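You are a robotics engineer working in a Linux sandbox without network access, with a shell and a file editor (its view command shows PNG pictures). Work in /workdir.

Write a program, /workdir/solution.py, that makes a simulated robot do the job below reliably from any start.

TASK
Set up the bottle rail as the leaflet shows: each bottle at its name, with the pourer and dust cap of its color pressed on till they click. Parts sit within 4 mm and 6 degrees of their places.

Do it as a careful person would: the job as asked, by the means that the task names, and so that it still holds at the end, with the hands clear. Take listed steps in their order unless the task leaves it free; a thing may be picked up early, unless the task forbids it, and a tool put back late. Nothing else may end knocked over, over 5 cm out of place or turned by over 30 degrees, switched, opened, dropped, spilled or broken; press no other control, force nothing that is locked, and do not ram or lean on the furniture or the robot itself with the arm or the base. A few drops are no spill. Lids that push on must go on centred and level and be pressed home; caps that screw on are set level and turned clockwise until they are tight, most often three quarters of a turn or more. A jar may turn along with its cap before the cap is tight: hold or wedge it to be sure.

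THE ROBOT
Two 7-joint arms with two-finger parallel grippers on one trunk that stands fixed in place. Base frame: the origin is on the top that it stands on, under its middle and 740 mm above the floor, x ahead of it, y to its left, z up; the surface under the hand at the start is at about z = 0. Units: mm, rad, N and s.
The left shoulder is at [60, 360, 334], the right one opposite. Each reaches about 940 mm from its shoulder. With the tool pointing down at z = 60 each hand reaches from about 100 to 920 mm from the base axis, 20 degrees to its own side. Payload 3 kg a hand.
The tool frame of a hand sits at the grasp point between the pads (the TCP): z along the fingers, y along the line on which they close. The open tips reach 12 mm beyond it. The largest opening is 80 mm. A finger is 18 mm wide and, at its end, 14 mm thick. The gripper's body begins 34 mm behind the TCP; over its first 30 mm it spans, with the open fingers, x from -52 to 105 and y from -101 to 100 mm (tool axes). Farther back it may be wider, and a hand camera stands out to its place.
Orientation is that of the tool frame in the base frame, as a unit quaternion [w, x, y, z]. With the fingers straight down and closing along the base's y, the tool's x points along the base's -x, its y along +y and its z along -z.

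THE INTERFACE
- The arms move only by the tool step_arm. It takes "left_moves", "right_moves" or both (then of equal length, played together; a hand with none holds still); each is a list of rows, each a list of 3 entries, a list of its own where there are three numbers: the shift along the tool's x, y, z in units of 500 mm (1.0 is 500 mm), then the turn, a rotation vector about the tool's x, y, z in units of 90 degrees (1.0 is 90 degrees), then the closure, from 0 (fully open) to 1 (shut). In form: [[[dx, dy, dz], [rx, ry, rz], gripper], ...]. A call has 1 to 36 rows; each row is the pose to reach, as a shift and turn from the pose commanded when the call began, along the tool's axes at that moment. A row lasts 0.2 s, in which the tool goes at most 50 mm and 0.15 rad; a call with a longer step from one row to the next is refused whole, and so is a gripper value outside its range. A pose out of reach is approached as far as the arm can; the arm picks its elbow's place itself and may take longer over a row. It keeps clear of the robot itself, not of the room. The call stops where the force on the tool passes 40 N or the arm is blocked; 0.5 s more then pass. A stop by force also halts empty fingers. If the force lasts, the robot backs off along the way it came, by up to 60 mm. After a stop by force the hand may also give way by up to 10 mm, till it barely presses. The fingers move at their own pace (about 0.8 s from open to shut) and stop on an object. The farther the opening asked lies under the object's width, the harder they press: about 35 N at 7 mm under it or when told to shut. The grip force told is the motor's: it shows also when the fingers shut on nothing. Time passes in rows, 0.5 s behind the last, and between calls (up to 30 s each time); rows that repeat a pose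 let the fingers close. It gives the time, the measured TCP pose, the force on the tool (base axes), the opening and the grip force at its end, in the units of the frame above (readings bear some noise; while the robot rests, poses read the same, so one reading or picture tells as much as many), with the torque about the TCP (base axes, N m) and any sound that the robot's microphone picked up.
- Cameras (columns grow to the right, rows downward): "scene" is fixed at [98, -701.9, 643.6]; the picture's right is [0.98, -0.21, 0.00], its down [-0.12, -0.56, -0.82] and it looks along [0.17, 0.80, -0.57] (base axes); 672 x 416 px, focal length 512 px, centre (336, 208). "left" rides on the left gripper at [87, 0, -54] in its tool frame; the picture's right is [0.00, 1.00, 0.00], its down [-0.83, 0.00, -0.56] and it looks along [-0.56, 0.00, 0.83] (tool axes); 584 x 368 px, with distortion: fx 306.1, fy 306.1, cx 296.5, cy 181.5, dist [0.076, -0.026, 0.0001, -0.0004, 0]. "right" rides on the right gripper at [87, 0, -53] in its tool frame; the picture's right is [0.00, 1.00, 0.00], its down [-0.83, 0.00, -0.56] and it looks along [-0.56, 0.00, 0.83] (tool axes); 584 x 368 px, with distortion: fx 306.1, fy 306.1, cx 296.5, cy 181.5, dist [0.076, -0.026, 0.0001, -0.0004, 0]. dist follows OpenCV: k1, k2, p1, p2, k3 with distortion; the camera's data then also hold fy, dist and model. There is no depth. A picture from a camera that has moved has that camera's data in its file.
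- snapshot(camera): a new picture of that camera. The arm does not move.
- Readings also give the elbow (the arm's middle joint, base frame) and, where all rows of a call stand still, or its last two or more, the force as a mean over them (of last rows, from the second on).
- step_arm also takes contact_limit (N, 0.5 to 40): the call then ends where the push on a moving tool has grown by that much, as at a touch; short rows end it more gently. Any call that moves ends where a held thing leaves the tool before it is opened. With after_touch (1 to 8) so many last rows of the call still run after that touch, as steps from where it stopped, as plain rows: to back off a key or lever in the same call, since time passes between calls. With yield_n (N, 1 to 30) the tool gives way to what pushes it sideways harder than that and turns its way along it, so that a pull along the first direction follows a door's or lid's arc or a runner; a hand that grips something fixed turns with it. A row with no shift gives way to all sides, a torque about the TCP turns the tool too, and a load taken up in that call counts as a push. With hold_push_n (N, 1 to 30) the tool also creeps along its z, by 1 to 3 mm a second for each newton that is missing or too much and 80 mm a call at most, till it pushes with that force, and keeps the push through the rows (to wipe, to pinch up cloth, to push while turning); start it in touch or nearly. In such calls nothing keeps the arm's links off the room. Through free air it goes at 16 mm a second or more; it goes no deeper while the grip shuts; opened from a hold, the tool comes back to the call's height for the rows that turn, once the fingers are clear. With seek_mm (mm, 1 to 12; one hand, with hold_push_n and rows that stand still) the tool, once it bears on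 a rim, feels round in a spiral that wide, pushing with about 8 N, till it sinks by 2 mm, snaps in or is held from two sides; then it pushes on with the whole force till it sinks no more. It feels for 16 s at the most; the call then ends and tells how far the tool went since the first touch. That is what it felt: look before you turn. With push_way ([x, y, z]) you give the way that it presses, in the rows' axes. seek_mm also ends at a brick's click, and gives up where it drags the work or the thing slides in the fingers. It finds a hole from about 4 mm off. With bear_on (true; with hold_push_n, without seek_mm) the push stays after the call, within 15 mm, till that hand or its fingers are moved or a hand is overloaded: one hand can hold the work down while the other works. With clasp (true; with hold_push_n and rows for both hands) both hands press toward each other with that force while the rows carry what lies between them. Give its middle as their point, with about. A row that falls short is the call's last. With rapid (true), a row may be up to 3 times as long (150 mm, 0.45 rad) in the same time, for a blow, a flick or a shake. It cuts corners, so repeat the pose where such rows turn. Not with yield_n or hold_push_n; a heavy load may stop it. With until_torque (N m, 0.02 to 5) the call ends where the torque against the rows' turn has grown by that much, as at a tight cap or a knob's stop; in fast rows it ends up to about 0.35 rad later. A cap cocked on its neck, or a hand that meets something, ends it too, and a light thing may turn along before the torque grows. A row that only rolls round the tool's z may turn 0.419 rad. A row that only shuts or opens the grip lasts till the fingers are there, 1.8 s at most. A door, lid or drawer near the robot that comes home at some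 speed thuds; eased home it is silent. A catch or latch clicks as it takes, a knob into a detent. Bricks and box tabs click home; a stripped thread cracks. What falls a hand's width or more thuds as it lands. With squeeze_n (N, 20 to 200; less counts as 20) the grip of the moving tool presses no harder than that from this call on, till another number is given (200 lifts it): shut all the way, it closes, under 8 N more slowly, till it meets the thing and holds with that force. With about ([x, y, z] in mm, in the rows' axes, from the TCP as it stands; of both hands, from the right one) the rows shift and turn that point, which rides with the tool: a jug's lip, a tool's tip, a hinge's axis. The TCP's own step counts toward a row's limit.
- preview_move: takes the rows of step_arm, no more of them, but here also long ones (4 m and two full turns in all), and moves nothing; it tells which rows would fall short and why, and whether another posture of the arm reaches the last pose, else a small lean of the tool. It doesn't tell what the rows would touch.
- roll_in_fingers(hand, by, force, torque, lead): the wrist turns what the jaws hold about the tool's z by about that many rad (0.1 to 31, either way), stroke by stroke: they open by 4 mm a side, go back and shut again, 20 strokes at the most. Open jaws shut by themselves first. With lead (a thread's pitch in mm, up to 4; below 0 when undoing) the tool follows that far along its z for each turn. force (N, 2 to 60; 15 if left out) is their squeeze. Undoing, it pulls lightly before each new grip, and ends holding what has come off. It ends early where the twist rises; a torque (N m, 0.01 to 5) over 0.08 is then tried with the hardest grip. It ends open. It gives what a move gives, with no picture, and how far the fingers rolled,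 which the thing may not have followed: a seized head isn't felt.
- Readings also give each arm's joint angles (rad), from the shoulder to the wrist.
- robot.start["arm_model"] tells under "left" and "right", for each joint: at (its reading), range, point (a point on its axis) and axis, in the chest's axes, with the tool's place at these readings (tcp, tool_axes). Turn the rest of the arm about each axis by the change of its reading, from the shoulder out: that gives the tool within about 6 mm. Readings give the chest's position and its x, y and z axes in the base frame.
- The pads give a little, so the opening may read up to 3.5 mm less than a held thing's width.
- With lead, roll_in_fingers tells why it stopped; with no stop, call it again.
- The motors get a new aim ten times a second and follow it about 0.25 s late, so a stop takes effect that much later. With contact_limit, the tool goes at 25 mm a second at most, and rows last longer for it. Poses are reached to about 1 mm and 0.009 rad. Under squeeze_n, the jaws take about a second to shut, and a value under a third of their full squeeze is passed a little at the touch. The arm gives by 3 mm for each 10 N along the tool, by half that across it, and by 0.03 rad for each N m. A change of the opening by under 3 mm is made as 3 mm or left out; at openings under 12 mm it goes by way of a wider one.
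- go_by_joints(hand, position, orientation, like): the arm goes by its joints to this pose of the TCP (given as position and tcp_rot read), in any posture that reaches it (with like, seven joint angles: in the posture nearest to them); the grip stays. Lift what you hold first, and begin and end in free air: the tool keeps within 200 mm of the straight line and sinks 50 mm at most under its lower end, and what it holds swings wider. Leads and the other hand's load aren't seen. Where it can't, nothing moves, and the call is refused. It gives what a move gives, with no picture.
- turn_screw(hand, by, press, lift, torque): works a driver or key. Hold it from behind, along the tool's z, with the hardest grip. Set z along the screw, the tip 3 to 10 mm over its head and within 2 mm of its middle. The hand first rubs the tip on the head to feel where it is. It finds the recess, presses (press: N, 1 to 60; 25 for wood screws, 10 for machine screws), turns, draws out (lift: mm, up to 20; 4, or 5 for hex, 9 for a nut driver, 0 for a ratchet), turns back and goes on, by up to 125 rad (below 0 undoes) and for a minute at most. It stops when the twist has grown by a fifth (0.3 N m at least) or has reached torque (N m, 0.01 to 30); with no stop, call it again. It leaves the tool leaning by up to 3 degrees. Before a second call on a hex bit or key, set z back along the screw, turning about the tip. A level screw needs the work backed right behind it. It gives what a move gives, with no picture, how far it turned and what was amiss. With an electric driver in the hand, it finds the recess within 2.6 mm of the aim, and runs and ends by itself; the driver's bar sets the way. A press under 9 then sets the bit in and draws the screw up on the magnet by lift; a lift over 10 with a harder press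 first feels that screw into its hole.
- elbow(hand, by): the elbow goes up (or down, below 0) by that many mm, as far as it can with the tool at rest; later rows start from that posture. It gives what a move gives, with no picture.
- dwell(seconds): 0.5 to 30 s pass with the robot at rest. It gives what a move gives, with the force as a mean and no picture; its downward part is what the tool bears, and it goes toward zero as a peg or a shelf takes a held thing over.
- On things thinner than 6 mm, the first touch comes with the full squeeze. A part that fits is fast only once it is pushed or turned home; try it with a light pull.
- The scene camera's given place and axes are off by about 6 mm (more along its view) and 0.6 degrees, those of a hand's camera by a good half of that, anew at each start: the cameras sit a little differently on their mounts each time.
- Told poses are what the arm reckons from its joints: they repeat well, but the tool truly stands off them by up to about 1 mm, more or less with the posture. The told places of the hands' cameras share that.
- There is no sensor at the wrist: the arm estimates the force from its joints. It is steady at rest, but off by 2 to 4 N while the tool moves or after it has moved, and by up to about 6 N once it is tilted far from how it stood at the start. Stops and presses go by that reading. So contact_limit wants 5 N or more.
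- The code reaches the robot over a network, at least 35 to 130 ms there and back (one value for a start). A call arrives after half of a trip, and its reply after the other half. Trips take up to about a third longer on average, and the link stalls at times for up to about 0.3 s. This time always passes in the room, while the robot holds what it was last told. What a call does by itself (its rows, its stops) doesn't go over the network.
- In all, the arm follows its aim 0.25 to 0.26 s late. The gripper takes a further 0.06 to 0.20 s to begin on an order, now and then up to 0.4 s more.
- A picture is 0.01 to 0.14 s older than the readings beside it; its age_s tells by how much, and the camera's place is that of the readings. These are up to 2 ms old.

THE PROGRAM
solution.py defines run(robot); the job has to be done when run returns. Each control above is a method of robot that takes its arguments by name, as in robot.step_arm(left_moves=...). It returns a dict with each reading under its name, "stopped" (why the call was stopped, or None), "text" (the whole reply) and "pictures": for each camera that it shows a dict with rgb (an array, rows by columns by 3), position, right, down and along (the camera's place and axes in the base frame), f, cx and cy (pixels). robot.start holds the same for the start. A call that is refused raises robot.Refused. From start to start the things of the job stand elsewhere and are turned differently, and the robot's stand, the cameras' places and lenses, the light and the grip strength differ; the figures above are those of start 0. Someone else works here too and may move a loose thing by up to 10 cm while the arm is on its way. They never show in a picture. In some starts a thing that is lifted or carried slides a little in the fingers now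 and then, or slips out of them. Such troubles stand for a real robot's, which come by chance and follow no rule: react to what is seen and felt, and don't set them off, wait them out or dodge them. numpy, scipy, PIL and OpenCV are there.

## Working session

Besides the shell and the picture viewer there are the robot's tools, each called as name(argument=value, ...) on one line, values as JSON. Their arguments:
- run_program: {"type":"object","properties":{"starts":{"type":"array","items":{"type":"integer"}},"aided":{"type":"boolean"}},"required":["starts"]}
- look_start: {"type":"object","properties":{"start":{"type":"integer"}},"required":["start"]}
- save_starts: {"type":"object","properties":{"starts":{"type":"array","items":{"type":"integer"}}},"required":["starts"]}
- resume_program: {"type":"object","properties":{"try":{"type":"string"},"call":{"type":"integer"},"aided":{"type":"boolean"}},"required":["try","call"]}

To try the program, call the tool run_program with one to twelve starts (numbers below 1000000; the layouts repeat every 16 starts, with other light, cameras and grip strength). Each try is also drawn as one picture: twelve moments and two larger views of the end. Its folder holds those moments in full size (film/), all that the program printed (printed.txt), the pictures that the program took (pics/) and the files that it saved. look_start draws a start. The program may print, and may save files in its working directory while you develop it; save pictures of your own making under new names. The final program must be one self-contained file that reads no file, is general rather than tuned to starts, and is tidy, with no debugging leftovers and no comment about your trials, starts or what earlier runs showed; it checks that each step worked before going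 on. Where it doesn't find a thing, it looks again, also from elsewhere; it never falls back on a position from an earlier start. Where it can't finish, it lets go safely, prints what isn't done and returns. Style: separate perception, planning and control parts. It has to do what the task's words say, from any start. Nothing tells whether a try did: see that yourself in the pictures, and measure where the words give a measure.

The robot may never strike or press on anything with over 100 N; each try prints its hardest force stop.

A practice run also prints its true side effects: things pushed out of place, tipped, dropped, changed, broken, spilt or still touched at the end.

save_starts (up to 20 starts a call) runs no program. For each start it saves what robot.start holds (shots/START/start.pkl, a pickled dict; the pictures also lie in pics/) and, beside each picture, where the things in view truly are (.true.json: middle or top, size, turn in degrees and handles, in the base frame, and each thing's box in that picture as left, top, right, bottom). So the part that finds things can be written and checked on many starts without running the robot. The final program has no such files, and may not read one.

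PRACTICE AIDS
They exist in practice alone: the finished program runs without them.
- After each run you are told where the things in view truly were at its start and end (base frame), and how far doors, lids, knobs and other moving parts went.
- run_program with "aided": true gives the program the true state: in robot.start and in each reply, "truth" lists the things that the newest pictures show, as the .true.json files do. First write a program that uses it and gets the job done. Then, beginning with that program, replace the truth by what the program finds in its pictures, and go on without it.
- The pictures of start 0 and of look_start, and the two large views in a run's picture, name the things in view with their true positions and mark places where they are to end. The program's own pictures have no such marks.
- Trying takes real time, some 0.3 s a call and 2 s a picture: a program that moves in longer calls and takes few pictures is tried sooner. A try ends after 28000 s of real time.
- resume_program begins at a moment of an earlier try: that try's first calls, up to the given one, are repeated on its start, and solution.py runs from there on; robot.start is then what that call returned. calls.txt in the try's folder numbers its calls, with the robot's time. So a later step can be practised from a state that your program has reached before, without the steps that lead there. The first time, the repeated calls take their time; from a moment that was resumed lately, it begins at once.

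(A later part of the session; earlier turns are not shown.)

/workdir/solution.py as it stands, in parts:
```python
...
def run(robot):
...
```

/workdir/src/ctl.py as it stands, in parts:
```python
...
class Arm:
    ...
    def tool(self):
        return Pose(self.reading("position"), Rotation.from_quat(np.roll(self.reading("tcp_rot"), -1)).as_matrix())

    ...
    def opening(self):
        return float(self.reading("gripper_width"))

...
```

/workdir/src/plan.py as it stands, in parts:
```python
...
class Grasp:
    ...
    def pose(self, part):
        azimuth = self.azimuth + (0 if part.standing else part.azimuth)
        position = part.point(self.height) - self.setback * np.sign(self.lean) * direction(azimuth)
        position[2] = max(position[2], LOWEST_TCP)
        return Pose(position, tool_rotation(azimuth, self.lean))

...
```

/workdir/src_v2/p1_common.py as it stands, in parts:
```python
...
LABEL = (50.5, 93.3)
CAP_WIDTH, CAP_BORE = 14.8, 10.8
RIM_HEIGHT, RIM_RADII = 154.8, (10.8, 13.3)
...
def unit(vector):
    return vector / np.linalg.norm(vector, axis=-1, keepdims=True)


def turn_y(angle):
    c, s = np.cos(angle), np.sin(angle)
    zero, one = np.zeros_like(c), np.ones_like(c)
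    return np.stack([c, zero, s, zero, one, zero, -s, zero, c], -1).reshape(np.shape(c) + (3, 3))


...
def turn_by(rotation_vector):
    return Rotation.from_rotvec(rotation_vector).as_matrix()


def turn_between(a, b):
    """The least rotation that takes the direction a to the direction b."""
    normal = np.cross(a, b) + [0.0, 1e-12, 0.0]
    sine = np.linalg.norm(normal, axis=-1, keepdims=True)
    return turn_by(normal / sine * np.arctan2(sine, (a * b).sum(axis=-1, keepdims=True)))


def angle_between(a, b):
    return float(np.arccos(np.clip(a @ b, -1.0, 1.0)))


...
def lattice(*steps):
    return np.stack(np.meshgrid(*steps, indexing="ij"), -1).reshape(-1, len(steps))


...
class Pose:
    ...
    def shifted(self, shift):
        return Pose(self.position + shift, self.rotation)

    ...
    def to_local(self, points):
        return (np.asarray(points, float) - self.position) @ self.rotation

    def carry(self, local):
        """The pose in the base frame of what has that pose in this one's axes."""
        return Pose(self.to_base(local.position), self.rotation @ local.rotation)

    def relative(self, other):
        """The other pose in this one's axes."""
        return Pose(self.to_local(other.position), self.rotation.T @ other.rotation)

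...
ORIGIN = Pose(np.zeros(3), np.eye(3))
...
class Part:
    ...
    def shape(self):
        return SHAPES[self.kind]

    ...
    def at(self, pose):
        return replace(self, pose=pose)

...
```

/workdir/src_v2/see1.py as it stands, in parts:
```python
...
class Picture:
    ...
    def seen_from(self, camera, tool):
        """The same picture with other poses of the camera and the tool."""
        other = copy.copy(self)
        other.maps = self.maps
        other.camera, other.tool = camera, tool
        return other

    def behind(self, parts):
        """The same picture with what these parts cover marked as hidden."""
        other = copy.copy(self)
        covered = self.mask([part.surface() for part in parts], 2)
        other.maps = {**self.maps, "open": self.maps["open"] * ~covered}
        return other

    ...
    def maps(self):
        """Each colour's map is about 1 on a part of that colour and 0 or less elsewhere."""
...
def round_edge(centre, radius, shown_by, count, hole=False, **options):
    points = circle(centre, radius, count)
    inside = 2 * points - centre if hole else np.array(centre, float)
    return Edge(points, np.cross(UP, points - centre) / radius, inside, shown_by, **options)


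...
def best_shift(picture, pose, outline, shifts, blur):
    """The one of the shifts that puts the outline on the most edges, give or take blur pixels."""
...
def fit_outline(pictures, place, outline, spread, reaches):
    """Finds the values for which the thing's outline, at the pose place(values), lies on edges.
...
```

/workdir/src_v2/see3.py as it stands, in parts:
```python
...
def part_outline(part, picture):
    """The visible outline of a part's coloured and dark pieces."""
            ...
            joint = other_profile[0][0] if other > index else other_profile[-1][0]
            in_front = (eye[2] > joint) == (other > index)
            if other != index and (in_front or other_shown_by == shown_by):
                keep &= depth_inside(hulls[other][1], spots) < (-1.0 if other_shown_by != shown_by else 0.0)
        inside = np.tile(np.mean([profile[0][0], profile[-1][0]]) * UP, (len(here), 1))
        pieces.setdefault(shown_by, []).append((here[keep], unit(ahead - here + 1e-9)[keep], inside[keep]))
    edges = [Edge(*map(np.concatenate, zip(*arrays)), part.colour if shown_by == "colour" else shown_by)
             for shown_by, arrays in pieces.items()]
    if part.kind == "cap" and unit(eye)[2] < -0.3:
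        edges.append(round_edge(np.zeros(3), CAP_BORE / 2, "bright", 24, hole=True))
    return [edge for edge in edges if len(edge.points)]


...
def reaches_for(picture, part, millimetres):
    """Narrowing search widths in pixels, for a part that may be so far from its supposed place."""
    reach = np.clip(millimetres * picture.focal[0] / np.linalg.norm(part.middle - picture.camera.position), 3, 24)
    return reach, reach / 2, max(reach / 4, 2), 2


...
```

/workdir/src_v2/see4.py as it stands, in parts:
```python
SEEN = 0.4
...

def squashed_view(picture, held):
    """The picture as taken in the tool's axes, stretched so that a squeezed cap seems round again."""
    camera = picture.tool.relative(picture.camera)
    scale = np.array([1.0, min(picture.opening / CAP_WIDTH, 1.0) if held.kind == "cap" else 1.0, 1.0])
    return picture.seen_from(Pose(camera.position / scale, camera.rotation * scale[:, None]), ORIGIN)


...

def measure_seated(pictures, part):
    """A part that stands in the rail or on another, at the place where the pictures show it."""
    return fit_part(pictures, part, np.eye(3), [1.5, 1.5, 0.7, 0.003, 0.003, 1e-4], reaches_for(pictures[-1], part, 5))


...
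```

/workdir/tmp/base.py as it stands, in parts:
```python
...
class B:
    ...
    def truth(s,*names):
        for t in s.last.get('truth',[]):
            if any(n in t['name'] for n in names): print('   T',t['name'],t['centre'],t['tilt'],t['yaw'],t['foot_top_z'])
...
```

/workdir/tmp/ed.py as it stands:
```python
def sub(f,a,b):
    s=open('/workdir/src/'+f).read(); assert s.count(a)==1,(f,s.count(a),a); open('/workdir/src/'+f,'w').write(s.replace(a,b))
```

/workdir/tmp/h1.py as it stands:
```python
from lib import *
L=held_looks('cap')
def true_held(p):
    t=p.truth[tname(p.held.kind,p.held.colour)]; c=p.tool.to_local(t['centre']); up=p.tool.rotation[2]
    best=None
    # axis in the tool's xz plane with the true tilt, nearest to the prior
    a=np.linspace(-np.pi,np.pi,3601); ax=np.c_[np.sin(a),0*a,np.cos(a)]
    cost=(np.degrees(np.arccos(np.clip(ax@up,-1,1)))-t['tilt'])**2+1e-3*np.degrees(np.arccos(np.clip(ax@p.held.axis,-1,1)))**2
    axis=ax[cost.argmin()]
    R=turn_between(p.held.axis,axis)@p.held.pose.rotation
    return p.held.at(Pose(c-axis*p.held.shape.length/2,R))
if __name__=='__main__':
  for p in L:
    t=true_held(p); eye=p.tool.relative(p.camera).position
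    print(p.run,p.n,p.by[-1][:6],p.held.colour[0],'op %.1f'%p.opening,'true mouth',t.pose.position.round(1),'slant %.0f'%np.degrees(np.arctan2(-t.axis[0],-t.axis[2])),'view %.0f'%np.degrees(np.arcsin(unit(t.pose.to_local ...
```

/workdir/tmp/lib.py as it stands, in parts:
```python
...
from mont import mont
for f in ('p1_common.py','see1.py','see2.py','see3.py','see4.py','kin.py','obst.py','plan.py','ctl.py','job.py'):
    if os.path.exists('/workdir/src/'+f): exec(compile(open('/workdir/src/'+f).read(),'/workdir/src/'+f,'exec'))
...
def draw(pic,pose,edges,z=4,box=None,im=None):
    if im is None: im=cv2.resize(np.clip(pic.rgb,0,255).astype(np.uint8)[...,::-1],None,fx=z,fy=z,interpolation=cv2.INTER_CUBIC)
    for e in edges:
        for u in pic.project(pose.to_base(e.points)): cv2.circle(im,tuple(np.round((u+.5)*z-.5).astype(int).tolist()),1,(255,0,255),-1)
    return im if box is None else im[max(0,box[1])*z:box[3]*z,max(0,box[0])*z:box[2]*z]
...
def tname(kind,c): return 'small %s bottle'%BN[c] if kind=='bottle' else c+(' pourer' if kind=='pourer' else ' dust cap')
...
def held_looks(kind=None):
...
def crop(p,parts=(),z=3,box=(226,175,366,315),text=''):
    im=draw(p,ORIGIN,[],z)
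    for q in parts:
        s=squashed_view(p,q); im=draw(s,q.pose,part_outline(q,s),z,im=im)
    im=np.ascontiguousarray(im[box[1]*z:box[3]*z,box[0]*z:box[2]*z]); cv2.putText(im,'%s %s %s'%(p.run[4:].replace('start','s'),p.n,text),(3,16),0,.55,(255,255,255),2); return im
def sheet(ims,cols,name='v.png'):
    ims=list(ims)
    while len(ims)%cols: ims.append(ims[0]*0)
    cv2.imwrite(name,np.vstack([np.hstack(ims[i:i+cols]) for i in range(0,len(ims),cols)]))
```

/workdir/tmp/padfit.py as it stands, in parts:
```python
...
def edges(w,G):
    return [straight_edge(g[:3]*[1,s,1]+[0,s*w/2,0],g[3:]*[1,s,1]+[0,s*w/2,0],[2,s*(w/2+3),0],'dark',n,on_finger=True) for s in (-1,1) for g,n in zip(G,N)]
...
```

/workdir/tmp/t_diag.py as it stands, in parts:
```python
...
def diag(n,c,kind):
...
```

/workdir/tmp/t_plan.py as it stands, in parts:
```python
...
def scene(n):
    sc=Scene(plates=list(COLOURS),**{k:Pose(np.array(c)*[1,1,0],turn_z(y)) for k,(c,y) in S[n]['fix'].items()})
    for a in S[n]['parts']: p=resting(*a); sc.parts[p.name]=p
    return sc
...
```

View /workdir/tmp/v.png

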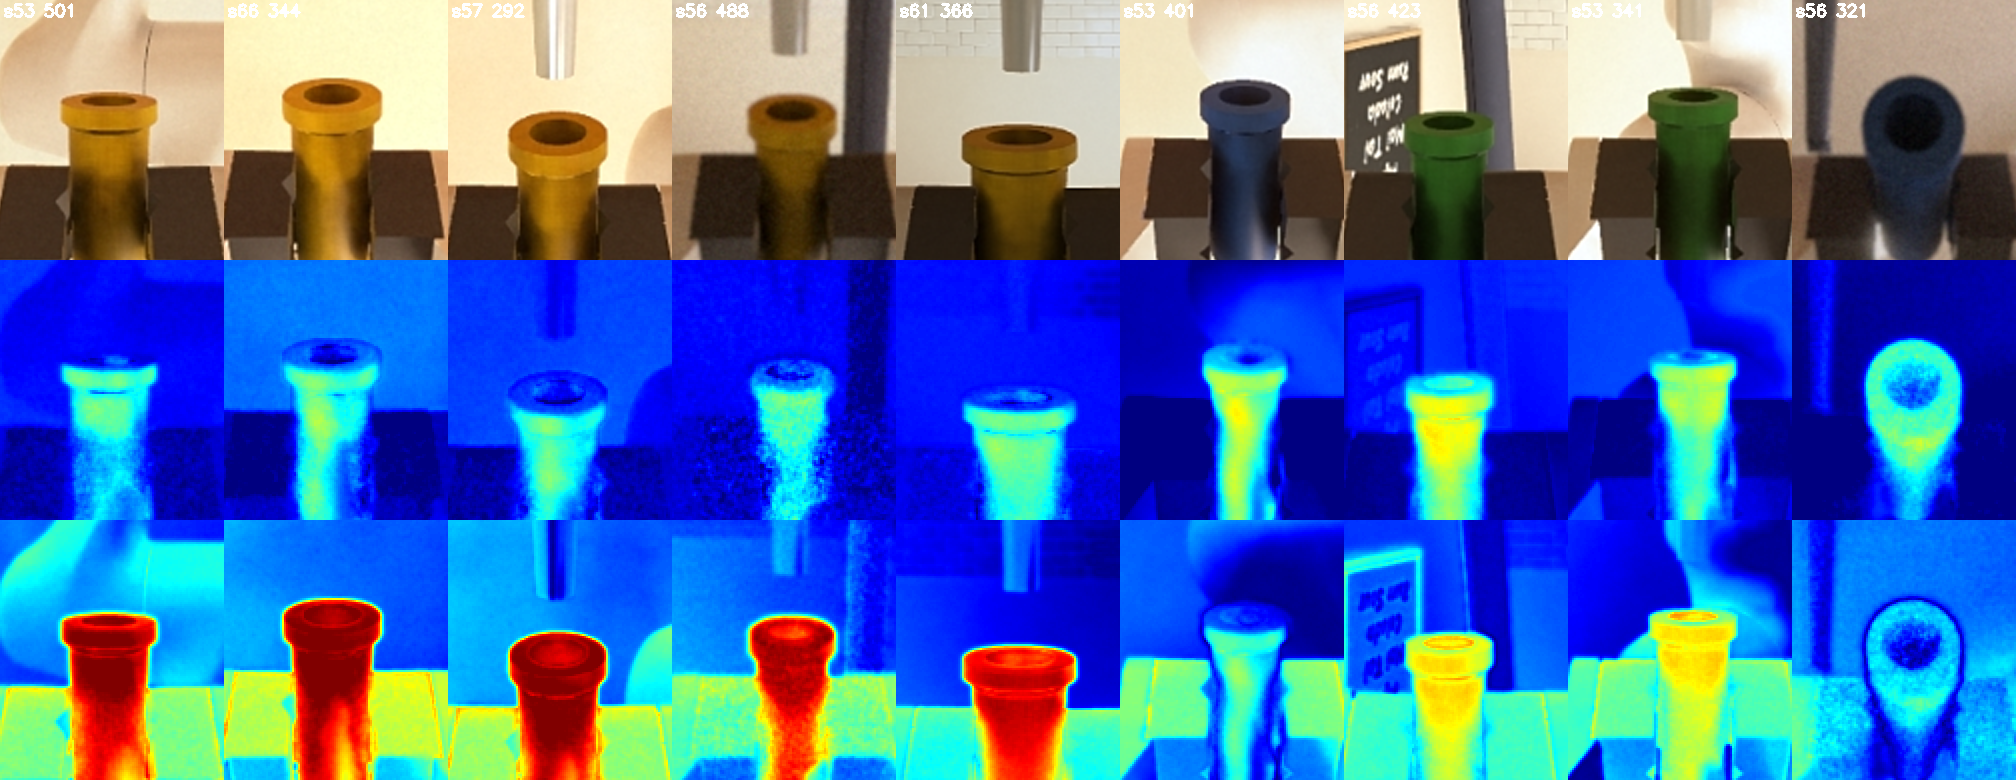

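```bash
cd /workdir/tmp && cat > h3.py <<'E'
from h1 import *
def held_view(p,margin=4):
    pic=p.seen_from(p.tool.relative(p.camera),ORIGIN); rgb=cv2.GaussianBlur(p.rgb,(0,0),.6); c=p.held.colour
    pic.maps={**pic.maps,c:0.35*pic.maps[c].clip(0,1)-rgb.min(2)/200,'bright':np.log(rgb.sum(2)+30)/1.5,'open':cv2.erode(pic.maps['open'],np.ones((2*margin+1,)*2))}
    return pic
def outl(part,pic):
    E=[e for e in part_outline(part,pic) if e.shown_by!='bright']
    if unit(part.pose.to_local(pic.camera.position))[2]<-0.1: E.append(round_edge(np.zeros(3),CAP_BORE/2,'bright',32,hole=True))
    return E
if __name__=='__main__':
  rows=[]; ims=[]
  for p in L:
    if p.by[-1]=='enter' or p.run.startswith('014'): continue
    t=true_held(p); pic=held_view(p); cam=pic.camera
    w=unit(t.pose.position-cam.position); v=np.cross(w,[0,1,0]); s0=min(p.opening/CAP_WIDTH,1)
    X={}
    def pl(x):
        X['x']=x.copy(); return Pose(t.pose.position+x[0]*v+[0,x[1],0],np.diag([1,s0+x[3],1])@turn_y(x[2])@t.pose.rotation)
    f=fit_outline([pic],pl,lambda pose,q:outl(t.at(pose),q),[2,1,.05,.1],(8,5,3,2,2))
    x=X['x']; rows.append((p.opening,s0+x[3],f.support,p.held.colour,p.run,p.n,x,p.hand,f.points))
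    if p.by[-1]=='bring_over_seat': ims.append(draw(pic,f.pose,outl(t.at(f.pose),pic),3,(246,200,346,340)))
  for r in sorted(rows,key=lambda r:r[0]): print('%.1f s %.3f sup %.2f'%(r[0],r[1],r[2]),r[3],r[4],r[5],r[7][0],r[8],r[6].round(2))
  sheet(ims[:18],6)
E
python3 h3.py | awk 'NR%2==1'
```

```text
10.1 s 0.710 sup 0.93 red 015_start5 333 r 79 [1.91 0.25 0.08 0.03]
10.1 s 0.695 sup 0.95 red 015_start5 339 r 78 [ 0.6  -0.29  0.01  0.01]
10.2 s 0.727 sup 0.93 red 019_start66 415 l 83 [-0.29  0.48 -0.01  0.04]
10.4 s 0.749 sup 0.97 blue 015_start5 366 r 81 [ 0.58 -0.26 -0.    0.05]
10.4 s 0.745 sup 0.92 blue 015_start5 372 r 81 [ 0.55  0.03 -0.01  0.04]
10.5 s 0.745 sup 0.92 yellow 015_start3 393 l 80 [0.12 0.16 0.   0.04]
10.6 s 0.737 sup 0.85 green 019_start66 378 l 86 [ 0.23 -0.22  0.01  0.02]
10.6 s 0.745 sup 0.90 green 019_start66 384 l 86 [-0.11  0.31 -0.01  0.03]
10.8 s 0.753 sup 0.82 green 019_start56 423 r 78 [ 0.73 -0.22 -0.03  0.02]
10.9 s 0.735 sup 0.93 green 015_start3 355 l 76 [ 0.59 -0.07 -0.01 -0.  ]
10.9 s 0.735 sup 0.92 green 015_start3 361 l 76 [ 0.27 -0.12 -0.02 -0.  ]
10.9 s 0.749 sup 0.88 green 015_start5 297 r 71 [ 0.65 -0.03  0.09  0.01]
10.9 s 0.783 sup 0.87 red 019_start61 439 r 74 [ 0.01 -0.07 -0.01  0.05]
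10.9 s 0.782 sup 0.86 red 019_start61 445 r 74 [ 0.22  0.15 -0.01  0.05]
10.9 s 0.790 sup 0.89 blue 019_start61 498 l 78 [0.32 0.34 0.   0.05]
11.0 s 0.730 sup 0.91 blue 015_start0 305 r 84 [ 0.5  -0.64 -0.01 -0.01]
11.0 s 0.733 sup 0.93 blue 015_start0 311 r 83 [ 0.73  0.17 -0.01 -0.01]
11.0 s 0.773 sup 0.89 red 015_start0 407 r 82 [ 0.68  0.07 -0.01  0.03]
11.1 s 0.778 sup 0.91 yellow 019_start56 476 l 76 [ 0.34 -0.19  0.01  0.03]
11.1 s 0.809 sup 0.64 yellow 019_start56 482 l 75 [0.91 0.08 0.14 0.06]
11.1 s 0.785 sup 0.88 yellow 019_start56 488 l 76 [ 0.01 -0.37 -0.02  0.04]
11.2 s 0.784 sup 0.92 green 019_start61 309 r 74 [ 0.76 -0.37  0.    0.03]
11.2 s 0.811 sup 0.96 blue 019_start66 473 l 85 [ 0.38 -0.2   0.    0.05]
11.2 s 0.811 sup 0.97 blue 019_start66 479 l 85 [0.05 0.6  0.   0.05]
11.4 s 0.818 sup 0.95 yellow 019_start61 553 l 85 [-0.31 -0.02 -0.03  0.05]
11.5 s 0.825 sup 0.98 blue 019_start53 401 r 77 [ 0.22 -0.02 -0.01  0.05]
11.5 s 0.823 sup 0.97 blue 019_start53 407 r 77 [ 0.19  0.49 -0.01  0.05]
11.8 s 0.798 sup 0.97 red 019_start53 439 r 80 [0.34 0.1  0.01 0.  ]
11.8 s 0.872 sup 0.91 yellow 019_start53 501 l 84 [ 0.3   0.01 -0.01  0.08]
11.8 s 0.865 sup 0.92 yellow 019_start53 507 l 84 [-0.02 -0.2  -0.01  0.07]
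11.8 s 0.847 sup 0.95 yellow 019_start66 344 r 87 [ 0.65 -0.01 -0.01  0.05]
11.9 s 0.812 sup 0.89 yellow 015_start0 445 l 82 [ 0.58  0.37 -0.01  0.01]
11.9 s 0.836 sup 0.88 red 019_start56 367 l 88 [ 0.92 -0.1  -0.03  0.03]
11.9 s 0.826 sup 0.87 red 019_start56 373 l 89 [ 0.51 -0.01 -0.02  0.02]
11.9 s 0.813 sup 0.96 green 019_start57 357 r 76 [ 0.04 -0.59 -0.    0.01]
12.2 s 0.834 sup 0.91 green 019_start53 335 r 76 [ 0.1  -0.21 -0.01  0.01]
12.2 s 0.833 sup 0.89 green 019_start53 341 r 76 [ 0.94  0.13 -0.01  0.01]
12.2 s 0.789 sup 0.86 blue 019_start56 321 l 76 [ 0.28  0.01 -0.02 -0.04]
12.2 s 0.821 sup 0.97 yellow 019_start57 286 r 87 [ 0.45 -0.42 -0.01 -0.  ]
12.2 s 0.827 sup 0.96 yellow 019_start57 292 r 87 [-0.02 -0.68 -0.01  0.  ]
12.2 s 0.818 sup 0.94 red 019_start57 324 r 85 [ 0.42 -0.98  0.02 -0.01]
12.2 s 0.881 sup 0.93 yellow 019_start66 347 r 87 [ 0.58 -0.28  0.01  0.06]
12.3 s 0.829 sup 0.93 green 015_start0 342 r 86 [ 0.57 -0.62  0.02 -0.  ]
12.5 s 0.821 sup 0.91 red 015_start3 285 l 82 [ 0.43  0.11  0.02 -0.02]
12.5 s 0.820 sup 0.93 red 015_start3 291 l 82 [-0.21  0.46 -0.   -0.02]
12.5 s 0.854 sup 0.93 blue 015_start3 324 l 85 [ 0.86 -0.01 -0.    0.01]
13.8 s 0.978 sup 0.78 yellow 019_start56 497 l 78 [ 0.37  0.2  -0.01  0.05]
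13.8 s 1.009 sup 0.94 yellow 019_start61 360 l 87 [ 0.06  0.53 -0.01  0.08]
13.8 s 1.010 sup 0.89 yellow 019_start61 366 l 87 [ 0.3   0.55 -0.    0.08]
13.8 s 1.006 sup 0.92 yellow 019_start61 378 l 87 [ 0.55  0.43 -0.01  0.07]
13.8 s 1.013 sup 0.91 yellow 019_start61 384 l 87 [ 0.53 -0.16 -0.    0.08]
13.9 s 0.987 sup 0.93 blue 019_start57 415 r 79 [ 0.81 -0.84 -0.    0.05]
14.4 s 1.001 sup 0.85 green 019_start53 361 r 41 [0.04 0.18 0.02 0.03]
14.4 s 0.998 sup 0.85 green 019_start53 368 r 42 [ 0.42 -0.14  0.02  0.03]
14.8 s 1.071 sup 0.76 green 019_start53 349 r 53 [0.45 0.52 0.04 0.07]
```

View /workdir/tmp/v.png

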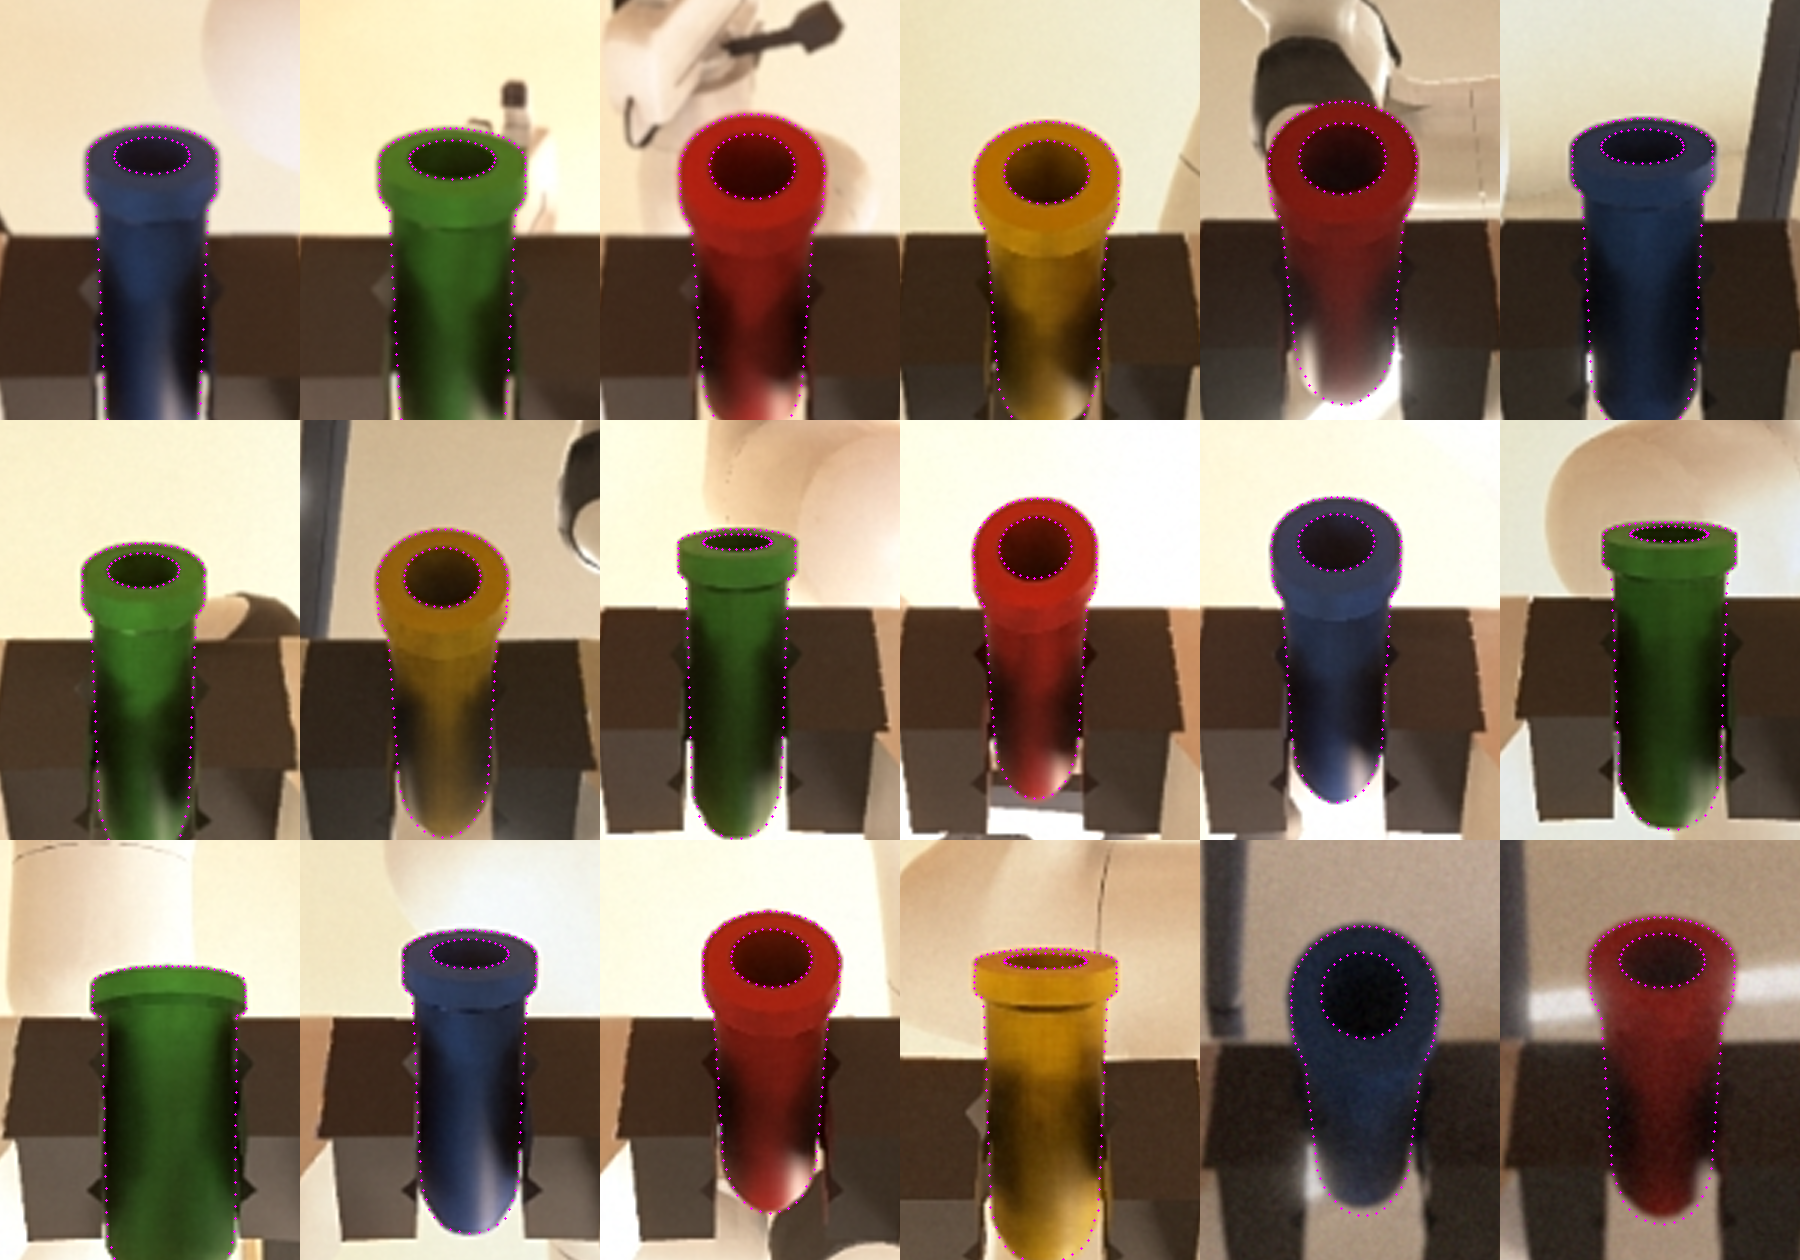

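```bash
cd /workdir/tmp && cat > h4.py <<'E'
from h3 import *
rows=[]
for p in L:
    if p.by[-1]=='enter' or p.run.startswith('014'): continue
    t=true_held(p); pic=held_view(p); cam=pic.camera
    w=unit(t.pose.position-cam.position); v=np.cross(w,[0,1,0]); s0=min(p.opening/14.35,1)
    X={}
    def pl(x):
        X['x']=x.copy(); return Pose(t.pose.position+x[0]*v+[0,x[1],0]+x[4]*w,np.diag([1,s0+x[3],1])@turn_y(x[2])@t.pose.rotation)
    f=fit_outline([pic],pl,lambda pose,q:outl(t.at(pose),q),[4,1,.15,.03 if s0<.95 else .015,5],(8,5,3,2,2))
    x=X['x']; rows.append([x[4],np.degrees(x[2]),x[3]])
    if p.by[-1]!='line_up': print(p.run,p.n,p.held.colour[0],p.opening,'view %.0f'%np.degrees(np.arcsin(unit(t.pose.to_local(cam.position))[2])),'depth %.1f tilt %.1f sq %.3f sup %.2f'%(x[4],np.degrees(x[2]),x[3],f.support))
rows=np.array(rows); print(rows.mean(0),rows.std(0))
E
python3 h4.py
```

```text
015_start0 305 b 11.0 view -20 depth 1.2 tilt -0.7 sq -0.021 sup 0.94
015_start0 339 g 12.3 view -21 depth 1.3 tilt -1.2 sq -0.020 sup 0.92
015_start0 404 r 11.0 view -35 depth 1.8 tilt 0.1 sq 0.022 sup 0.97
015_start0 442 y 11.9 view -36 depth 2.6 tilt -0.3 sq 0.002 sup 0.92
015_start3 285 r 12.5 view -39 depth 1.5 tilt 0.6 sq -0.026 sup 0.90
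015_start3 321 b 12.5 view -20 depth 0.7 tilt -0.1 sq -0.009 sup 0.94
015_start3 355 g 10.9 view -20 depth 0.2 tilt -0.8 sq -0.018 sup 0.93
015_start3 390 y 10.5 view -34 depth 0.4 tilt 0.2 sq 0.019 sup 0.96
015_start5 294 g 10.9 view -10 depth -0.0 tilt -1.3 sq -0.020 sup 0.91
015_start5 333 r 10.1 view -30 depth -3.4 tilt 4.2 sq -0.016 sup 0.92
015_start5 366 b 10.4 view -33 depth 0.2 tilt -0.3 sq 0.023 sup 0.97
019_start53 335 g 12.2 view -10 depth 0.4 tilt -0.9 sq -0.008 sup 0.91
019_start53 365 g 14.4 view 13 depth 0.9 tilt 0.6 sq 0.002 sup 0.92
019_start53 401 b 11.5 view -18 depth -0.4 tilt -0.3 sq 0.016 sup 0.97
019_start53 436 r 11.8 view -33 depth 1.2 tilt 0.2 sq -0.016 sup 0.95
019_start53 501 y 11.8 view -9 depth -0.7 tilt -0.3 sq 0.027 sup 0.89
019_start56 318 b 12.2 view -50 depth 3.4 tilt -0.8 sq -0.029 sup 0.92
019_start56 367 r 11.9 view -32 depth 2.4 tilt -0.6 sq 0.023 sup 0.95
019_start56 420 g 10.8 view -12 depth -0.1 tilt -0.1 sq 0.006 sup 0.83
019_start56 476 y 11.1 view -17 depth 0.5 tilt 0.8 sq 0.007 sup 0.91
019_start56 479 y 11.1 view 45 depth -0.0 tilt -0.0 sq 0.005 sup 0.44
019_start56 482 y 11.1 view -4 depth -1.6 tilt 13.2 sq 0.020 sup 0.88
019_start57 286 y 12.2 view -21 depth 0.3 tilt -0.7 sq -0.022 sup 0.96
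019_start57 321 r 12.2 view -20 depth 0.2 tilt 1.2 sq -0.021 sup 0.94
019_start57 354 g 11.9 view -15 depth 0.5 tilt -0.7 sq -0.014 sup 0.97
019_start57 412 b 13.9 view -14 depth 0.2 tilt -0.5 sq 0.008 sup 0.93
019_start61 306 g 11.2 view -18 depth 0.2 tilt -0.0 sq 0.006 sup 0.96
019_start61 360 y 13.8 view -14 depth -0.8 tilt -0.0 sq 0.009 sup 0.87
019_start61 378 y 13.8 view -13 depth -0.7 tilt 0.0 sq 0.009 sup 0.85
019_start61 439 r 10.9 view -11 depth 0.8 tilt -0.6 sq 0.019 sup 0.87
019_start61 495 b 10.9 view -14 depth 0.1 tilt 0.4 sq 0.018 sup 0.91
019_start61 550 y 11.4 view -23 depth -0.1 tilt -2.1 sq 0.021 sup 0.96
019_start66 341 y 11.8 view -17 depth -0.1 tilt -0.4 sq 0.019 sup 0.95
019_start66 378 g 10.6 view -36 depth 1.7 tilt -0.5 sq 0.017 sup 0.92
019_start66 412 r 10.2 view -38 depth 0.9 tilt -1.5 sq 0.023 sup 0.96
019_start66 473 b 11.2 view -37 depth 0.3 tilt 0.0 sq 0.029 sup 0.97
[0.49936513 0.22338429 0.00284916] [1.09006393 1.99515693 0.01720064]
```

```bash
cd /workdir/tmp && cp -r ../src ../src_v3 && python3 - <<'E'
from ed import sub
s=open('/workdir/src/see4.py').read()
a=s.index('def squashed_view'); b=s.index('def measure_seated')
new='''def held_view(picture, held):
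    """The picture as taken in the tool's axes. A cap lies in shade there, and is told by that too."""
    view = picture.seen_from(picture.tool.relative(picture.camera), ORIGIN)
    if held.kind == "cap":
        rgb, maps = cv2.GaussianBlur(picture.rgb, (0, 0), 0.6), view.maps
        view.maps = {**maps, held.colour: 0.35 * maps[held.colour].clip(0, 1) - rgb.min(axis=2) / 200,
                     "bright": np.log(rgb.sum(axis=2) + 30) / 1.5,
                     "open": cv2.erode(maps["open"], np.ones((9, 9)))}
    return view


def squeezed(held, opening, more=0.0):
    """The pose of a held part, with axes that narrow a soft cap to the fingers' opening."""
    width = min(opening / CAP_WIDTH, 1.0) + more if held.kind == "cap" else 1.0
    return Pose(held.pose.position, np.diag([1.0, width, 1.0]) @ held.pose.rotation)


def fit_held(view, held, looseness, millimetres):
    """Fits a held part, which can slide and turn between the pads but hardly otherwise."""
    ray = unit(held.middle - view.camera.position)
    axes = np.transpose([np.cross([0, 1, 0], ray), [0, 1, 0], ray])

    def place(values):
        moved = held.at(Pose(axes @ values[:3], turn_by([values[3], values[4], 0])).carry(held.pose))
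        return squeezed(moved, view.opening, values[5])

    spread = np.array([1.0, 0.5, 0.5, 0.02, 0.025, 0.025]) * [looseness, 1, looseness, 1, looseness, 1]
    fit = fit_outline([view], place, lambda pose, _: part_outline(held.at(pose), view), spread,
                      reaches_for(view, held, millimetres))
    rotation = turn_between(held.axis, unit(fit.pose.rotation[:, 2])) @ held.pose.rotation
    return replace(held, pose=Pose(fit.pose.position, rotation), score=fit.support * min(fit.points / 40, 1.0))


def measure_held(picture, held):
    """The held part in the tool's axes, as the picture shows it. It may have slid or turned."""
    view = held_view(picture, held)
    fits = [fit_held(view, held, 1, 2.5)]
    slides = lattice(np.arange(-9, 9.1), [0.0], np.arange(-6, 16.1))
    for turn in (0, -0.15, 0.15, -0.3, 0.3, -0.45, 0.45, -0.62, 0.62, -0.8, 0.8):
        if turn and max(fit.score for fit in fits) > 0.85:
            break
        turned = held.at(Pose(ORIGIN.position, turn_y(turn)).carry(held.pose))
        pose = squeezed(turned, view.opening)
        slide = best_shift(view, pose, part_outline(turned.at(pose), view), slides, 2.5)
        fits.append(fit_held(view, turned.at(turned.pose.shifted(slide)), 6, 2.5))

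    def worth(fit):
        moved = np.linalg.norm(fit.middle - held.middle) / 250 + angle_between(fit.axis, held.axis) / 10
        return fit.score - moved - 0.04 * (fit is not fits[0])

    return max(fits, key=worth)


'''
open('/workdir/src/see4.py','w').write(s[:a]+new+s[b:])
sub('see3.py','''unit(eye)[2] < -0.3:
        edges.append(round_edge(np.zeros(3), CAP_BORE / 2, "bright", 24, hole=True))''','''unit(eye)[2] < -10 / np.linalg.norm(eye):
        edges.append(round_edge(np.zeros(3), CAP_BORE / 2, "bright", 24, hole=True))''') if 0 else None
sub('p1_common.py','CAP_WIDTH, CAP_BORE = 14.8, 10.8','CAP_WIDTH, CAP_BORE = 14.35, 10.8')
E
grep -n CAP_WIDTH ../src/*.py
python3 - <<'E'
import sys; sys.path.insert(0,'/workdir/tmp')
from ed import sub
sub('see3.py','''    if part.kind == "cap" and unit(eye)[2] < -0.3:
''','''    if part.kind == "cap" and eye[2] < -(eye @ eye) / 1000:
''')
E
sed -i 's/s=squashed_view(p,q); im=draw(s,q.pose,part_outline(q,s),z,im=im)/s=held_view(p,q); P=squeezed(q,p.opening); im=draw(s,P,part_outline(q.at(P),s),z,im=im)/' lib.py
cat > t_held.py <<'E'
from lib import *
import time
from multiprocessing import Pool
def true_held(p):
    t=p.truth[tname(p.held.kind,p.held.colour)]; c=p.tool.to_local(t['centre']); up=p.tool.rotation[2]
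    a=np.linspace(-np.pi,np.pi,3601); ax=np.c_[np.sin(a),0*a,np.cos(a)]
    tilt=np.degrees(np.arccos(np.clip(ax@up,-1,1))); out=[]
    for sgn in (1,-1):
        side=np.cross(up,ax)[:,1]*sgn>=0
        axis=ax[((tilt-t['tilt'])**2+1e6*~side).argmin()]
        out.append(p.held.at(Pose(c-axis*p.held.shape.length/2,turn_between(p.held.axis,axis)@p.held.pose.rotation)))
    v=held_view(p,p.held)
    if t['tilt']<=1: return min(out,key=lambda q:angle_between(q.axis,p.held.axis))
    return max(out,key=lambda q:fit_held(v,q,1,2.5).score)
kind=sys.argv[1]; L=[p for p in held_looks(kind) if not p.run.startswith(('013','014')) and tname(p.held.kind,p.held.colour) in p.truth]
def one(i):
    p=L[i]; t=true_held(p); rng=np.random.default_rng(i); out=[]
    pic=p
    if kind=='cap' and len(sys.argv)>2: pic=p.behind([p.scene.parts[p.held.colour+' pourer']])
    for mode in range(4):
        slide=np.zeros(3); turn=0
        if mode in (1,3): a=rng.uniform(-.8,.8); slide=rng.uniform(3,10)*np.array([np.sin(a),0,np.cos(a)])
        if mode in (2,3): turn=rng.choice([-1,1])*rng.uniform(.08,.6 if kind!='bottle' else .3)
        if kind=='bottle': slide=-t.axis*np.linalg.norm(slide)
        prior=t.at(Pose(np.zeros(3),turn_y(turn)).carry(t.pose.shifted(-slide+rng.normal(0,.5,3)*[1,.4,1])))
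        t0=time.process_time(); r=measure_held(pic,prior); dt=time.process_time()-t0
        e=r.pose.position-t.pose.position; ax=e@t.axis
        out.append((i,mode,np.linalg.norm(e-ax*t.axis),abs(ax),np.degrees(angle_between(r.axis,t.axis)),r.score,dt))
    p.__dict__.pop('maps',None)
    return out
R=np.array(sum(Pool(2).map(one,range(len(L))),[]))
for m in range(4):
    r=R[R[:,1]==m]; print('mode',m,'lat pct',np.percentile(r[:,2],[50,90,100]).round(1),'axial',np.percentile(r[:,3],[50,90,100]).round(1),'tilt',np.percentile(r[:,4],[50,90,100]).round(1),'score',np.percentile(r[:,5],[0,5,50]).round(2),'t %.2f'%r[:,6].mean())
bad=R[(R[:,2]>3.5)|(R[:,3]>4)|(R[:,4]>6)|(R[:,5]<.55)]
for b in bad[:40]: p=L[int(b[0])]; print(p.run,p.n,p.by[-1],p.held.colour,b[1:6].round(2))
print(len(bad),'of',len(R))
E
export OMP_NUM_THREADS=1 OPENBLAS_NUM_THREADS=1; time python3 t_held.py cap
```

```text
../src/p1_common.py:38:CAP_WIDTH, CAP_BORE = 14.35, 10.8
../src/see4.py:75:    width = min(opening / CAP_WIDTH, 1.0) + more if held.kind == "cap" else 1.0
mode 0 lat pct [0.6 1.3 2.8] axial [0.5 1.  3.3] tilt [0.5 1.  3.2] score [0.57 0.63 0.89] t 0.12
mode 1 lat pct [0.9 2.9 8. ] axial [0.6 1.7 5.1] tilt [0.7 1.6 3.2] score [0.57 0.63 0.89] t 0.12
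mode 2 lat pct [ 1.   3.2 16.2] axial [0.6 2.6 6.4] tilt [ 0.9  2.3 44.5] score [0.49 0.63 0.88] t 0.14
mode 3 lat pct [ 1.   3.4 16.1] axial [0.7 2.3 6.4] tilt [ 0.7  2.3 44.3] score [0.48 0.63 0.88] t 0.14
015_start0 305 bring_over_seat blue [2.   8.32 3.7  1.64 0.86]
015_start0 305 bring_over_seat blue [3.   4.76 2.32 0.45 0.87]
015_start0 308 line_up blue [3.   7.35 2.48 3.43 0.88]
015_start0 311 line_up blue [2.   8.47 4.03 2.1  0.86]
015_start0 442 bring_over_seat yellow [3.   5.06 4.67 1.71 0.86]
015_start0 445 line_up yellow [3.   3.75 3.67 3.6  0.87]
015_start3 321 bring_over_seat blue [3.   5.11 3.13 1.48 0.85]
015_start3 355 bring_over_seat green [1.   7.96 3.62 1.19 0.85]
015_start3 358 line_up green [2.   7.11 3.21 3.61 0.86]
015_start3 361 line_up green [1.   7.54 3.19 0.7  0.86]
015_start3 361 line_up green [2.   7.98 3.37 0.99 0.86]
015_start3 361 line_up green [3.   4.85 2.14 0.12 0.88]
015_start5 297 line_up green [ 2.    8.24  2.24 20.44  0.87]
015_start5 297 line_up green [ 3.    7.42  2.26 21.72  0.9 ]
015_start5 300 line_up green [ 2.    8.08  2.33 22.52  0.9 ]
015_start5 339 line_up red [2.   4.   3.73 2.45 0.89]
019_start53 436 bring_over_seat red [1.   7.1  5.13 3.13 0.87]
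019_start53 436 bring_over_seat red [2.   5.39 3.97 2.13 0.88]
019_start53 439 line_up red [2.   6.61 4.85 3.48 0.87]
019_start53 439 line_up red [3.   7.43 5.41 4.03 0.85]
019_start53 442 line_up red [3.   6.56 4.73 3.37 0.88]
019_start56 318 bring_over_seat blue [3.   3.61 4.26 1.6  0.84]
019_start56 324 line_up blue [2.   3.11 4.94 1.98 0.71]
019_start56 324 line_up blue [3.   2.56 4.17 1.74 0.75]
019_start56 370 line_up red [2.   3.68 2.58 0.36 0.92]
019_start56 510 enter yellow [ 3.    8.02  1.43 19.41  0.6 ]
019_start57 292 line_up yellow [3.   6.34 2.53 1.54 0.86]
019_start57 324 line_up red [1.   4.01 1.33 1.55 0.83]
019_start57 331 enter red [ 2.   16.18  6.44 44.53  0.49]
019_start57 331 enter red [ 3.   16.07  6.38 44.31  0.48]
019_start57 354 bring_over_seat green [2.   4.41 0.86 0.27 0.87]
019_start57 354 bring_over_seat green [ 3.    5.36  1.48 28.99  0.96]
019_start57 357 line_up green [ 2.    4.61  1.55 28.55  0.96]
019_start57 364 enter green [1.   6.59 0.98 2.1  0.59]
019_start57 364 enter green [ 2.    1.92  1.43 28.12  0.71]
019_start57 412 bring_over_seat blue [1.   5.97 0.76 1.31 0.9 ]
019_start57 418 line_up blue [1.   5.11 0.93 0.99 0.85]
019_start61 366 line_up yellow [1.   4.24 0.69 0.41 0.84]
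019_start61 388 enter yellow [1.   5.43 0.86 0.9  0.9 ]
019_start61 505 enter blue [1.   3.62 0.76 0.7  0.62]
42 of 588
real	0m43.528s
user	1m20.919s
sys	0m1.402s
```

```bash
cd /workdir/tmp && python3 - <<'E'
s=open('/workdir/src/see4.py').read()
a=s.index('def fit_held'); b=s.index('def measure_seated')
new='''def fit_held(view, held, looseness):
    """Fits a held part, which can slide and turn between the pads. Returns it and the evidence for it."""
    ray = unit(held.middle - view.camera.position)
    axes = np.transpose([np.cross([0, 1, 0], ray), [0, 1, 0], ray])

    def place(values):
        moved = held.at(Pose(axes @ values[:3], turn_by([values[3], values[4], 0])).carry(held.pose))
        return squeezed(moved, view.opening, values[5])

    spread = np.array([1.0, 0.5, 0.5, 0.02, 0.025, 0.025]) * [looseness, 1, looseness, 1, looseness, 1]
    fit = fit_outline([view], place, lambda pose, _: part_outline(held.at(pose), view), spread,
                      reaches_for(view, held, 2.5))
    rotation = turn_between(held.axis, unit(fit.pose.rotation[:, 2])) @ held.pose.rotation
    found = replace(held, pose=Pose(fit.pose.position, rotation), score=fit.support * min(fit.points / 30, 1.0))
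    return found, (fit.support - SEEN) * fit.points


def measure_held(picture, held):
    """The held part in the tool's axes, as the picture shows it. It may have slid or turned."""
    view = held_view(picture, held)
    best, most = fit_held(view, held, 1)
    if best.score > 0.85 and np.linalg.norm(best.middle - held.middle) < 1.5:
        return best
    most = 1.1 * most + 1
    ray = unit(held.middle - view.camera.position)
    across = np.arange(-14, 14.1, 0.7)[:, None] * np.cross([0, 1, 0], ray)
    for turn, depth in product((0, -0.15, 0.15, -0.3, 0.3, -0.5, 0.5, -0.75, 0.75), (0, 5, -5, 10)):
        start = held.at(Pose(depth * ray, turn_y(turn)).carry(held.pose))
        pose = squeezed(start, view.opening)
        slide = best_shift(view, pose, part_outline(start.at(pose), view), across, 2.0)
        found, evidence = fit_held(view, start.at(start.pose.shifted(slide)), 6)
        evidence *= 1 - np.linalg.norm(found.middle - held.middle) / 200 - angle_between(found.axis, held.axis) / 8
        if evidence > most:
            best, most = found, evidence
    return best


'''
open('/workdir/src/see4.py','w').write(s[:a]+new+s[b:])
E
sed -i 's/fit_held(v,q,1,2.5).score/fit_held(v,q,1)[1]/' t_held.py
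export OMP_NUM_THREADS=1 OPENBLAS_NUM_THREADS=1; time python3 t_held.py cap
```

```text
mode 0 lat pct [0.6 1.1 2.1] axial [0.5 0.9 2.5] tilt [0.5 1.  2.7] score [0.57 0.63 0.88] t 0.25
mode 1 lat pct [0.8 2.3 6. ] axial [0.5 1.5 2.9] tilt [0.7 1.7 2.6] score [0.58 0.65 0.9 ] t 0.54
mode 2 lat pct [0.7 1.5 2.4] axial [0.6 1.3 2.8] tilt [0.7 1.7 2.7] score [0.56 0.64 0.91] t 0.56
mode 3 lat pct [0.7 1.6 2.5] axial [0.5 1.3 2.8] tilt [0.6 1.7 7.8] score [0.57 0.64 0.91] t 0.56
015_start5 366 bring_over_seat blue [1.   5.65 2.9  1.58 0.86]
019_start56 510 enter yellow [3.   2.39 0.23 7.78 0.64]
019_start57 412 bring_over_seat blue [1.   5.97 0.76 1.31 0.9 ]
019_start57 418 line_up blue [1.   5.11 0.93 0.99 0.85]
019_start61 312 line_up green [1.   4.12 0.57 0.54 0.87]
019_start61 366 line_up yellow [1.   4.24 0.69 0.41 0.84]
019_start61 388 enter yellow [1.   5.43 0.86 0.9  0.9 ]
019_start66 418 line_up red [1.   4.17 2.67 1.89 0.89]
019_start66 476 line_up blue [1.   4.03 1.88 1.16 0.88]
9 of 588
real	2m33.826s
user	4m46.491s
sys	0m1.454s
```

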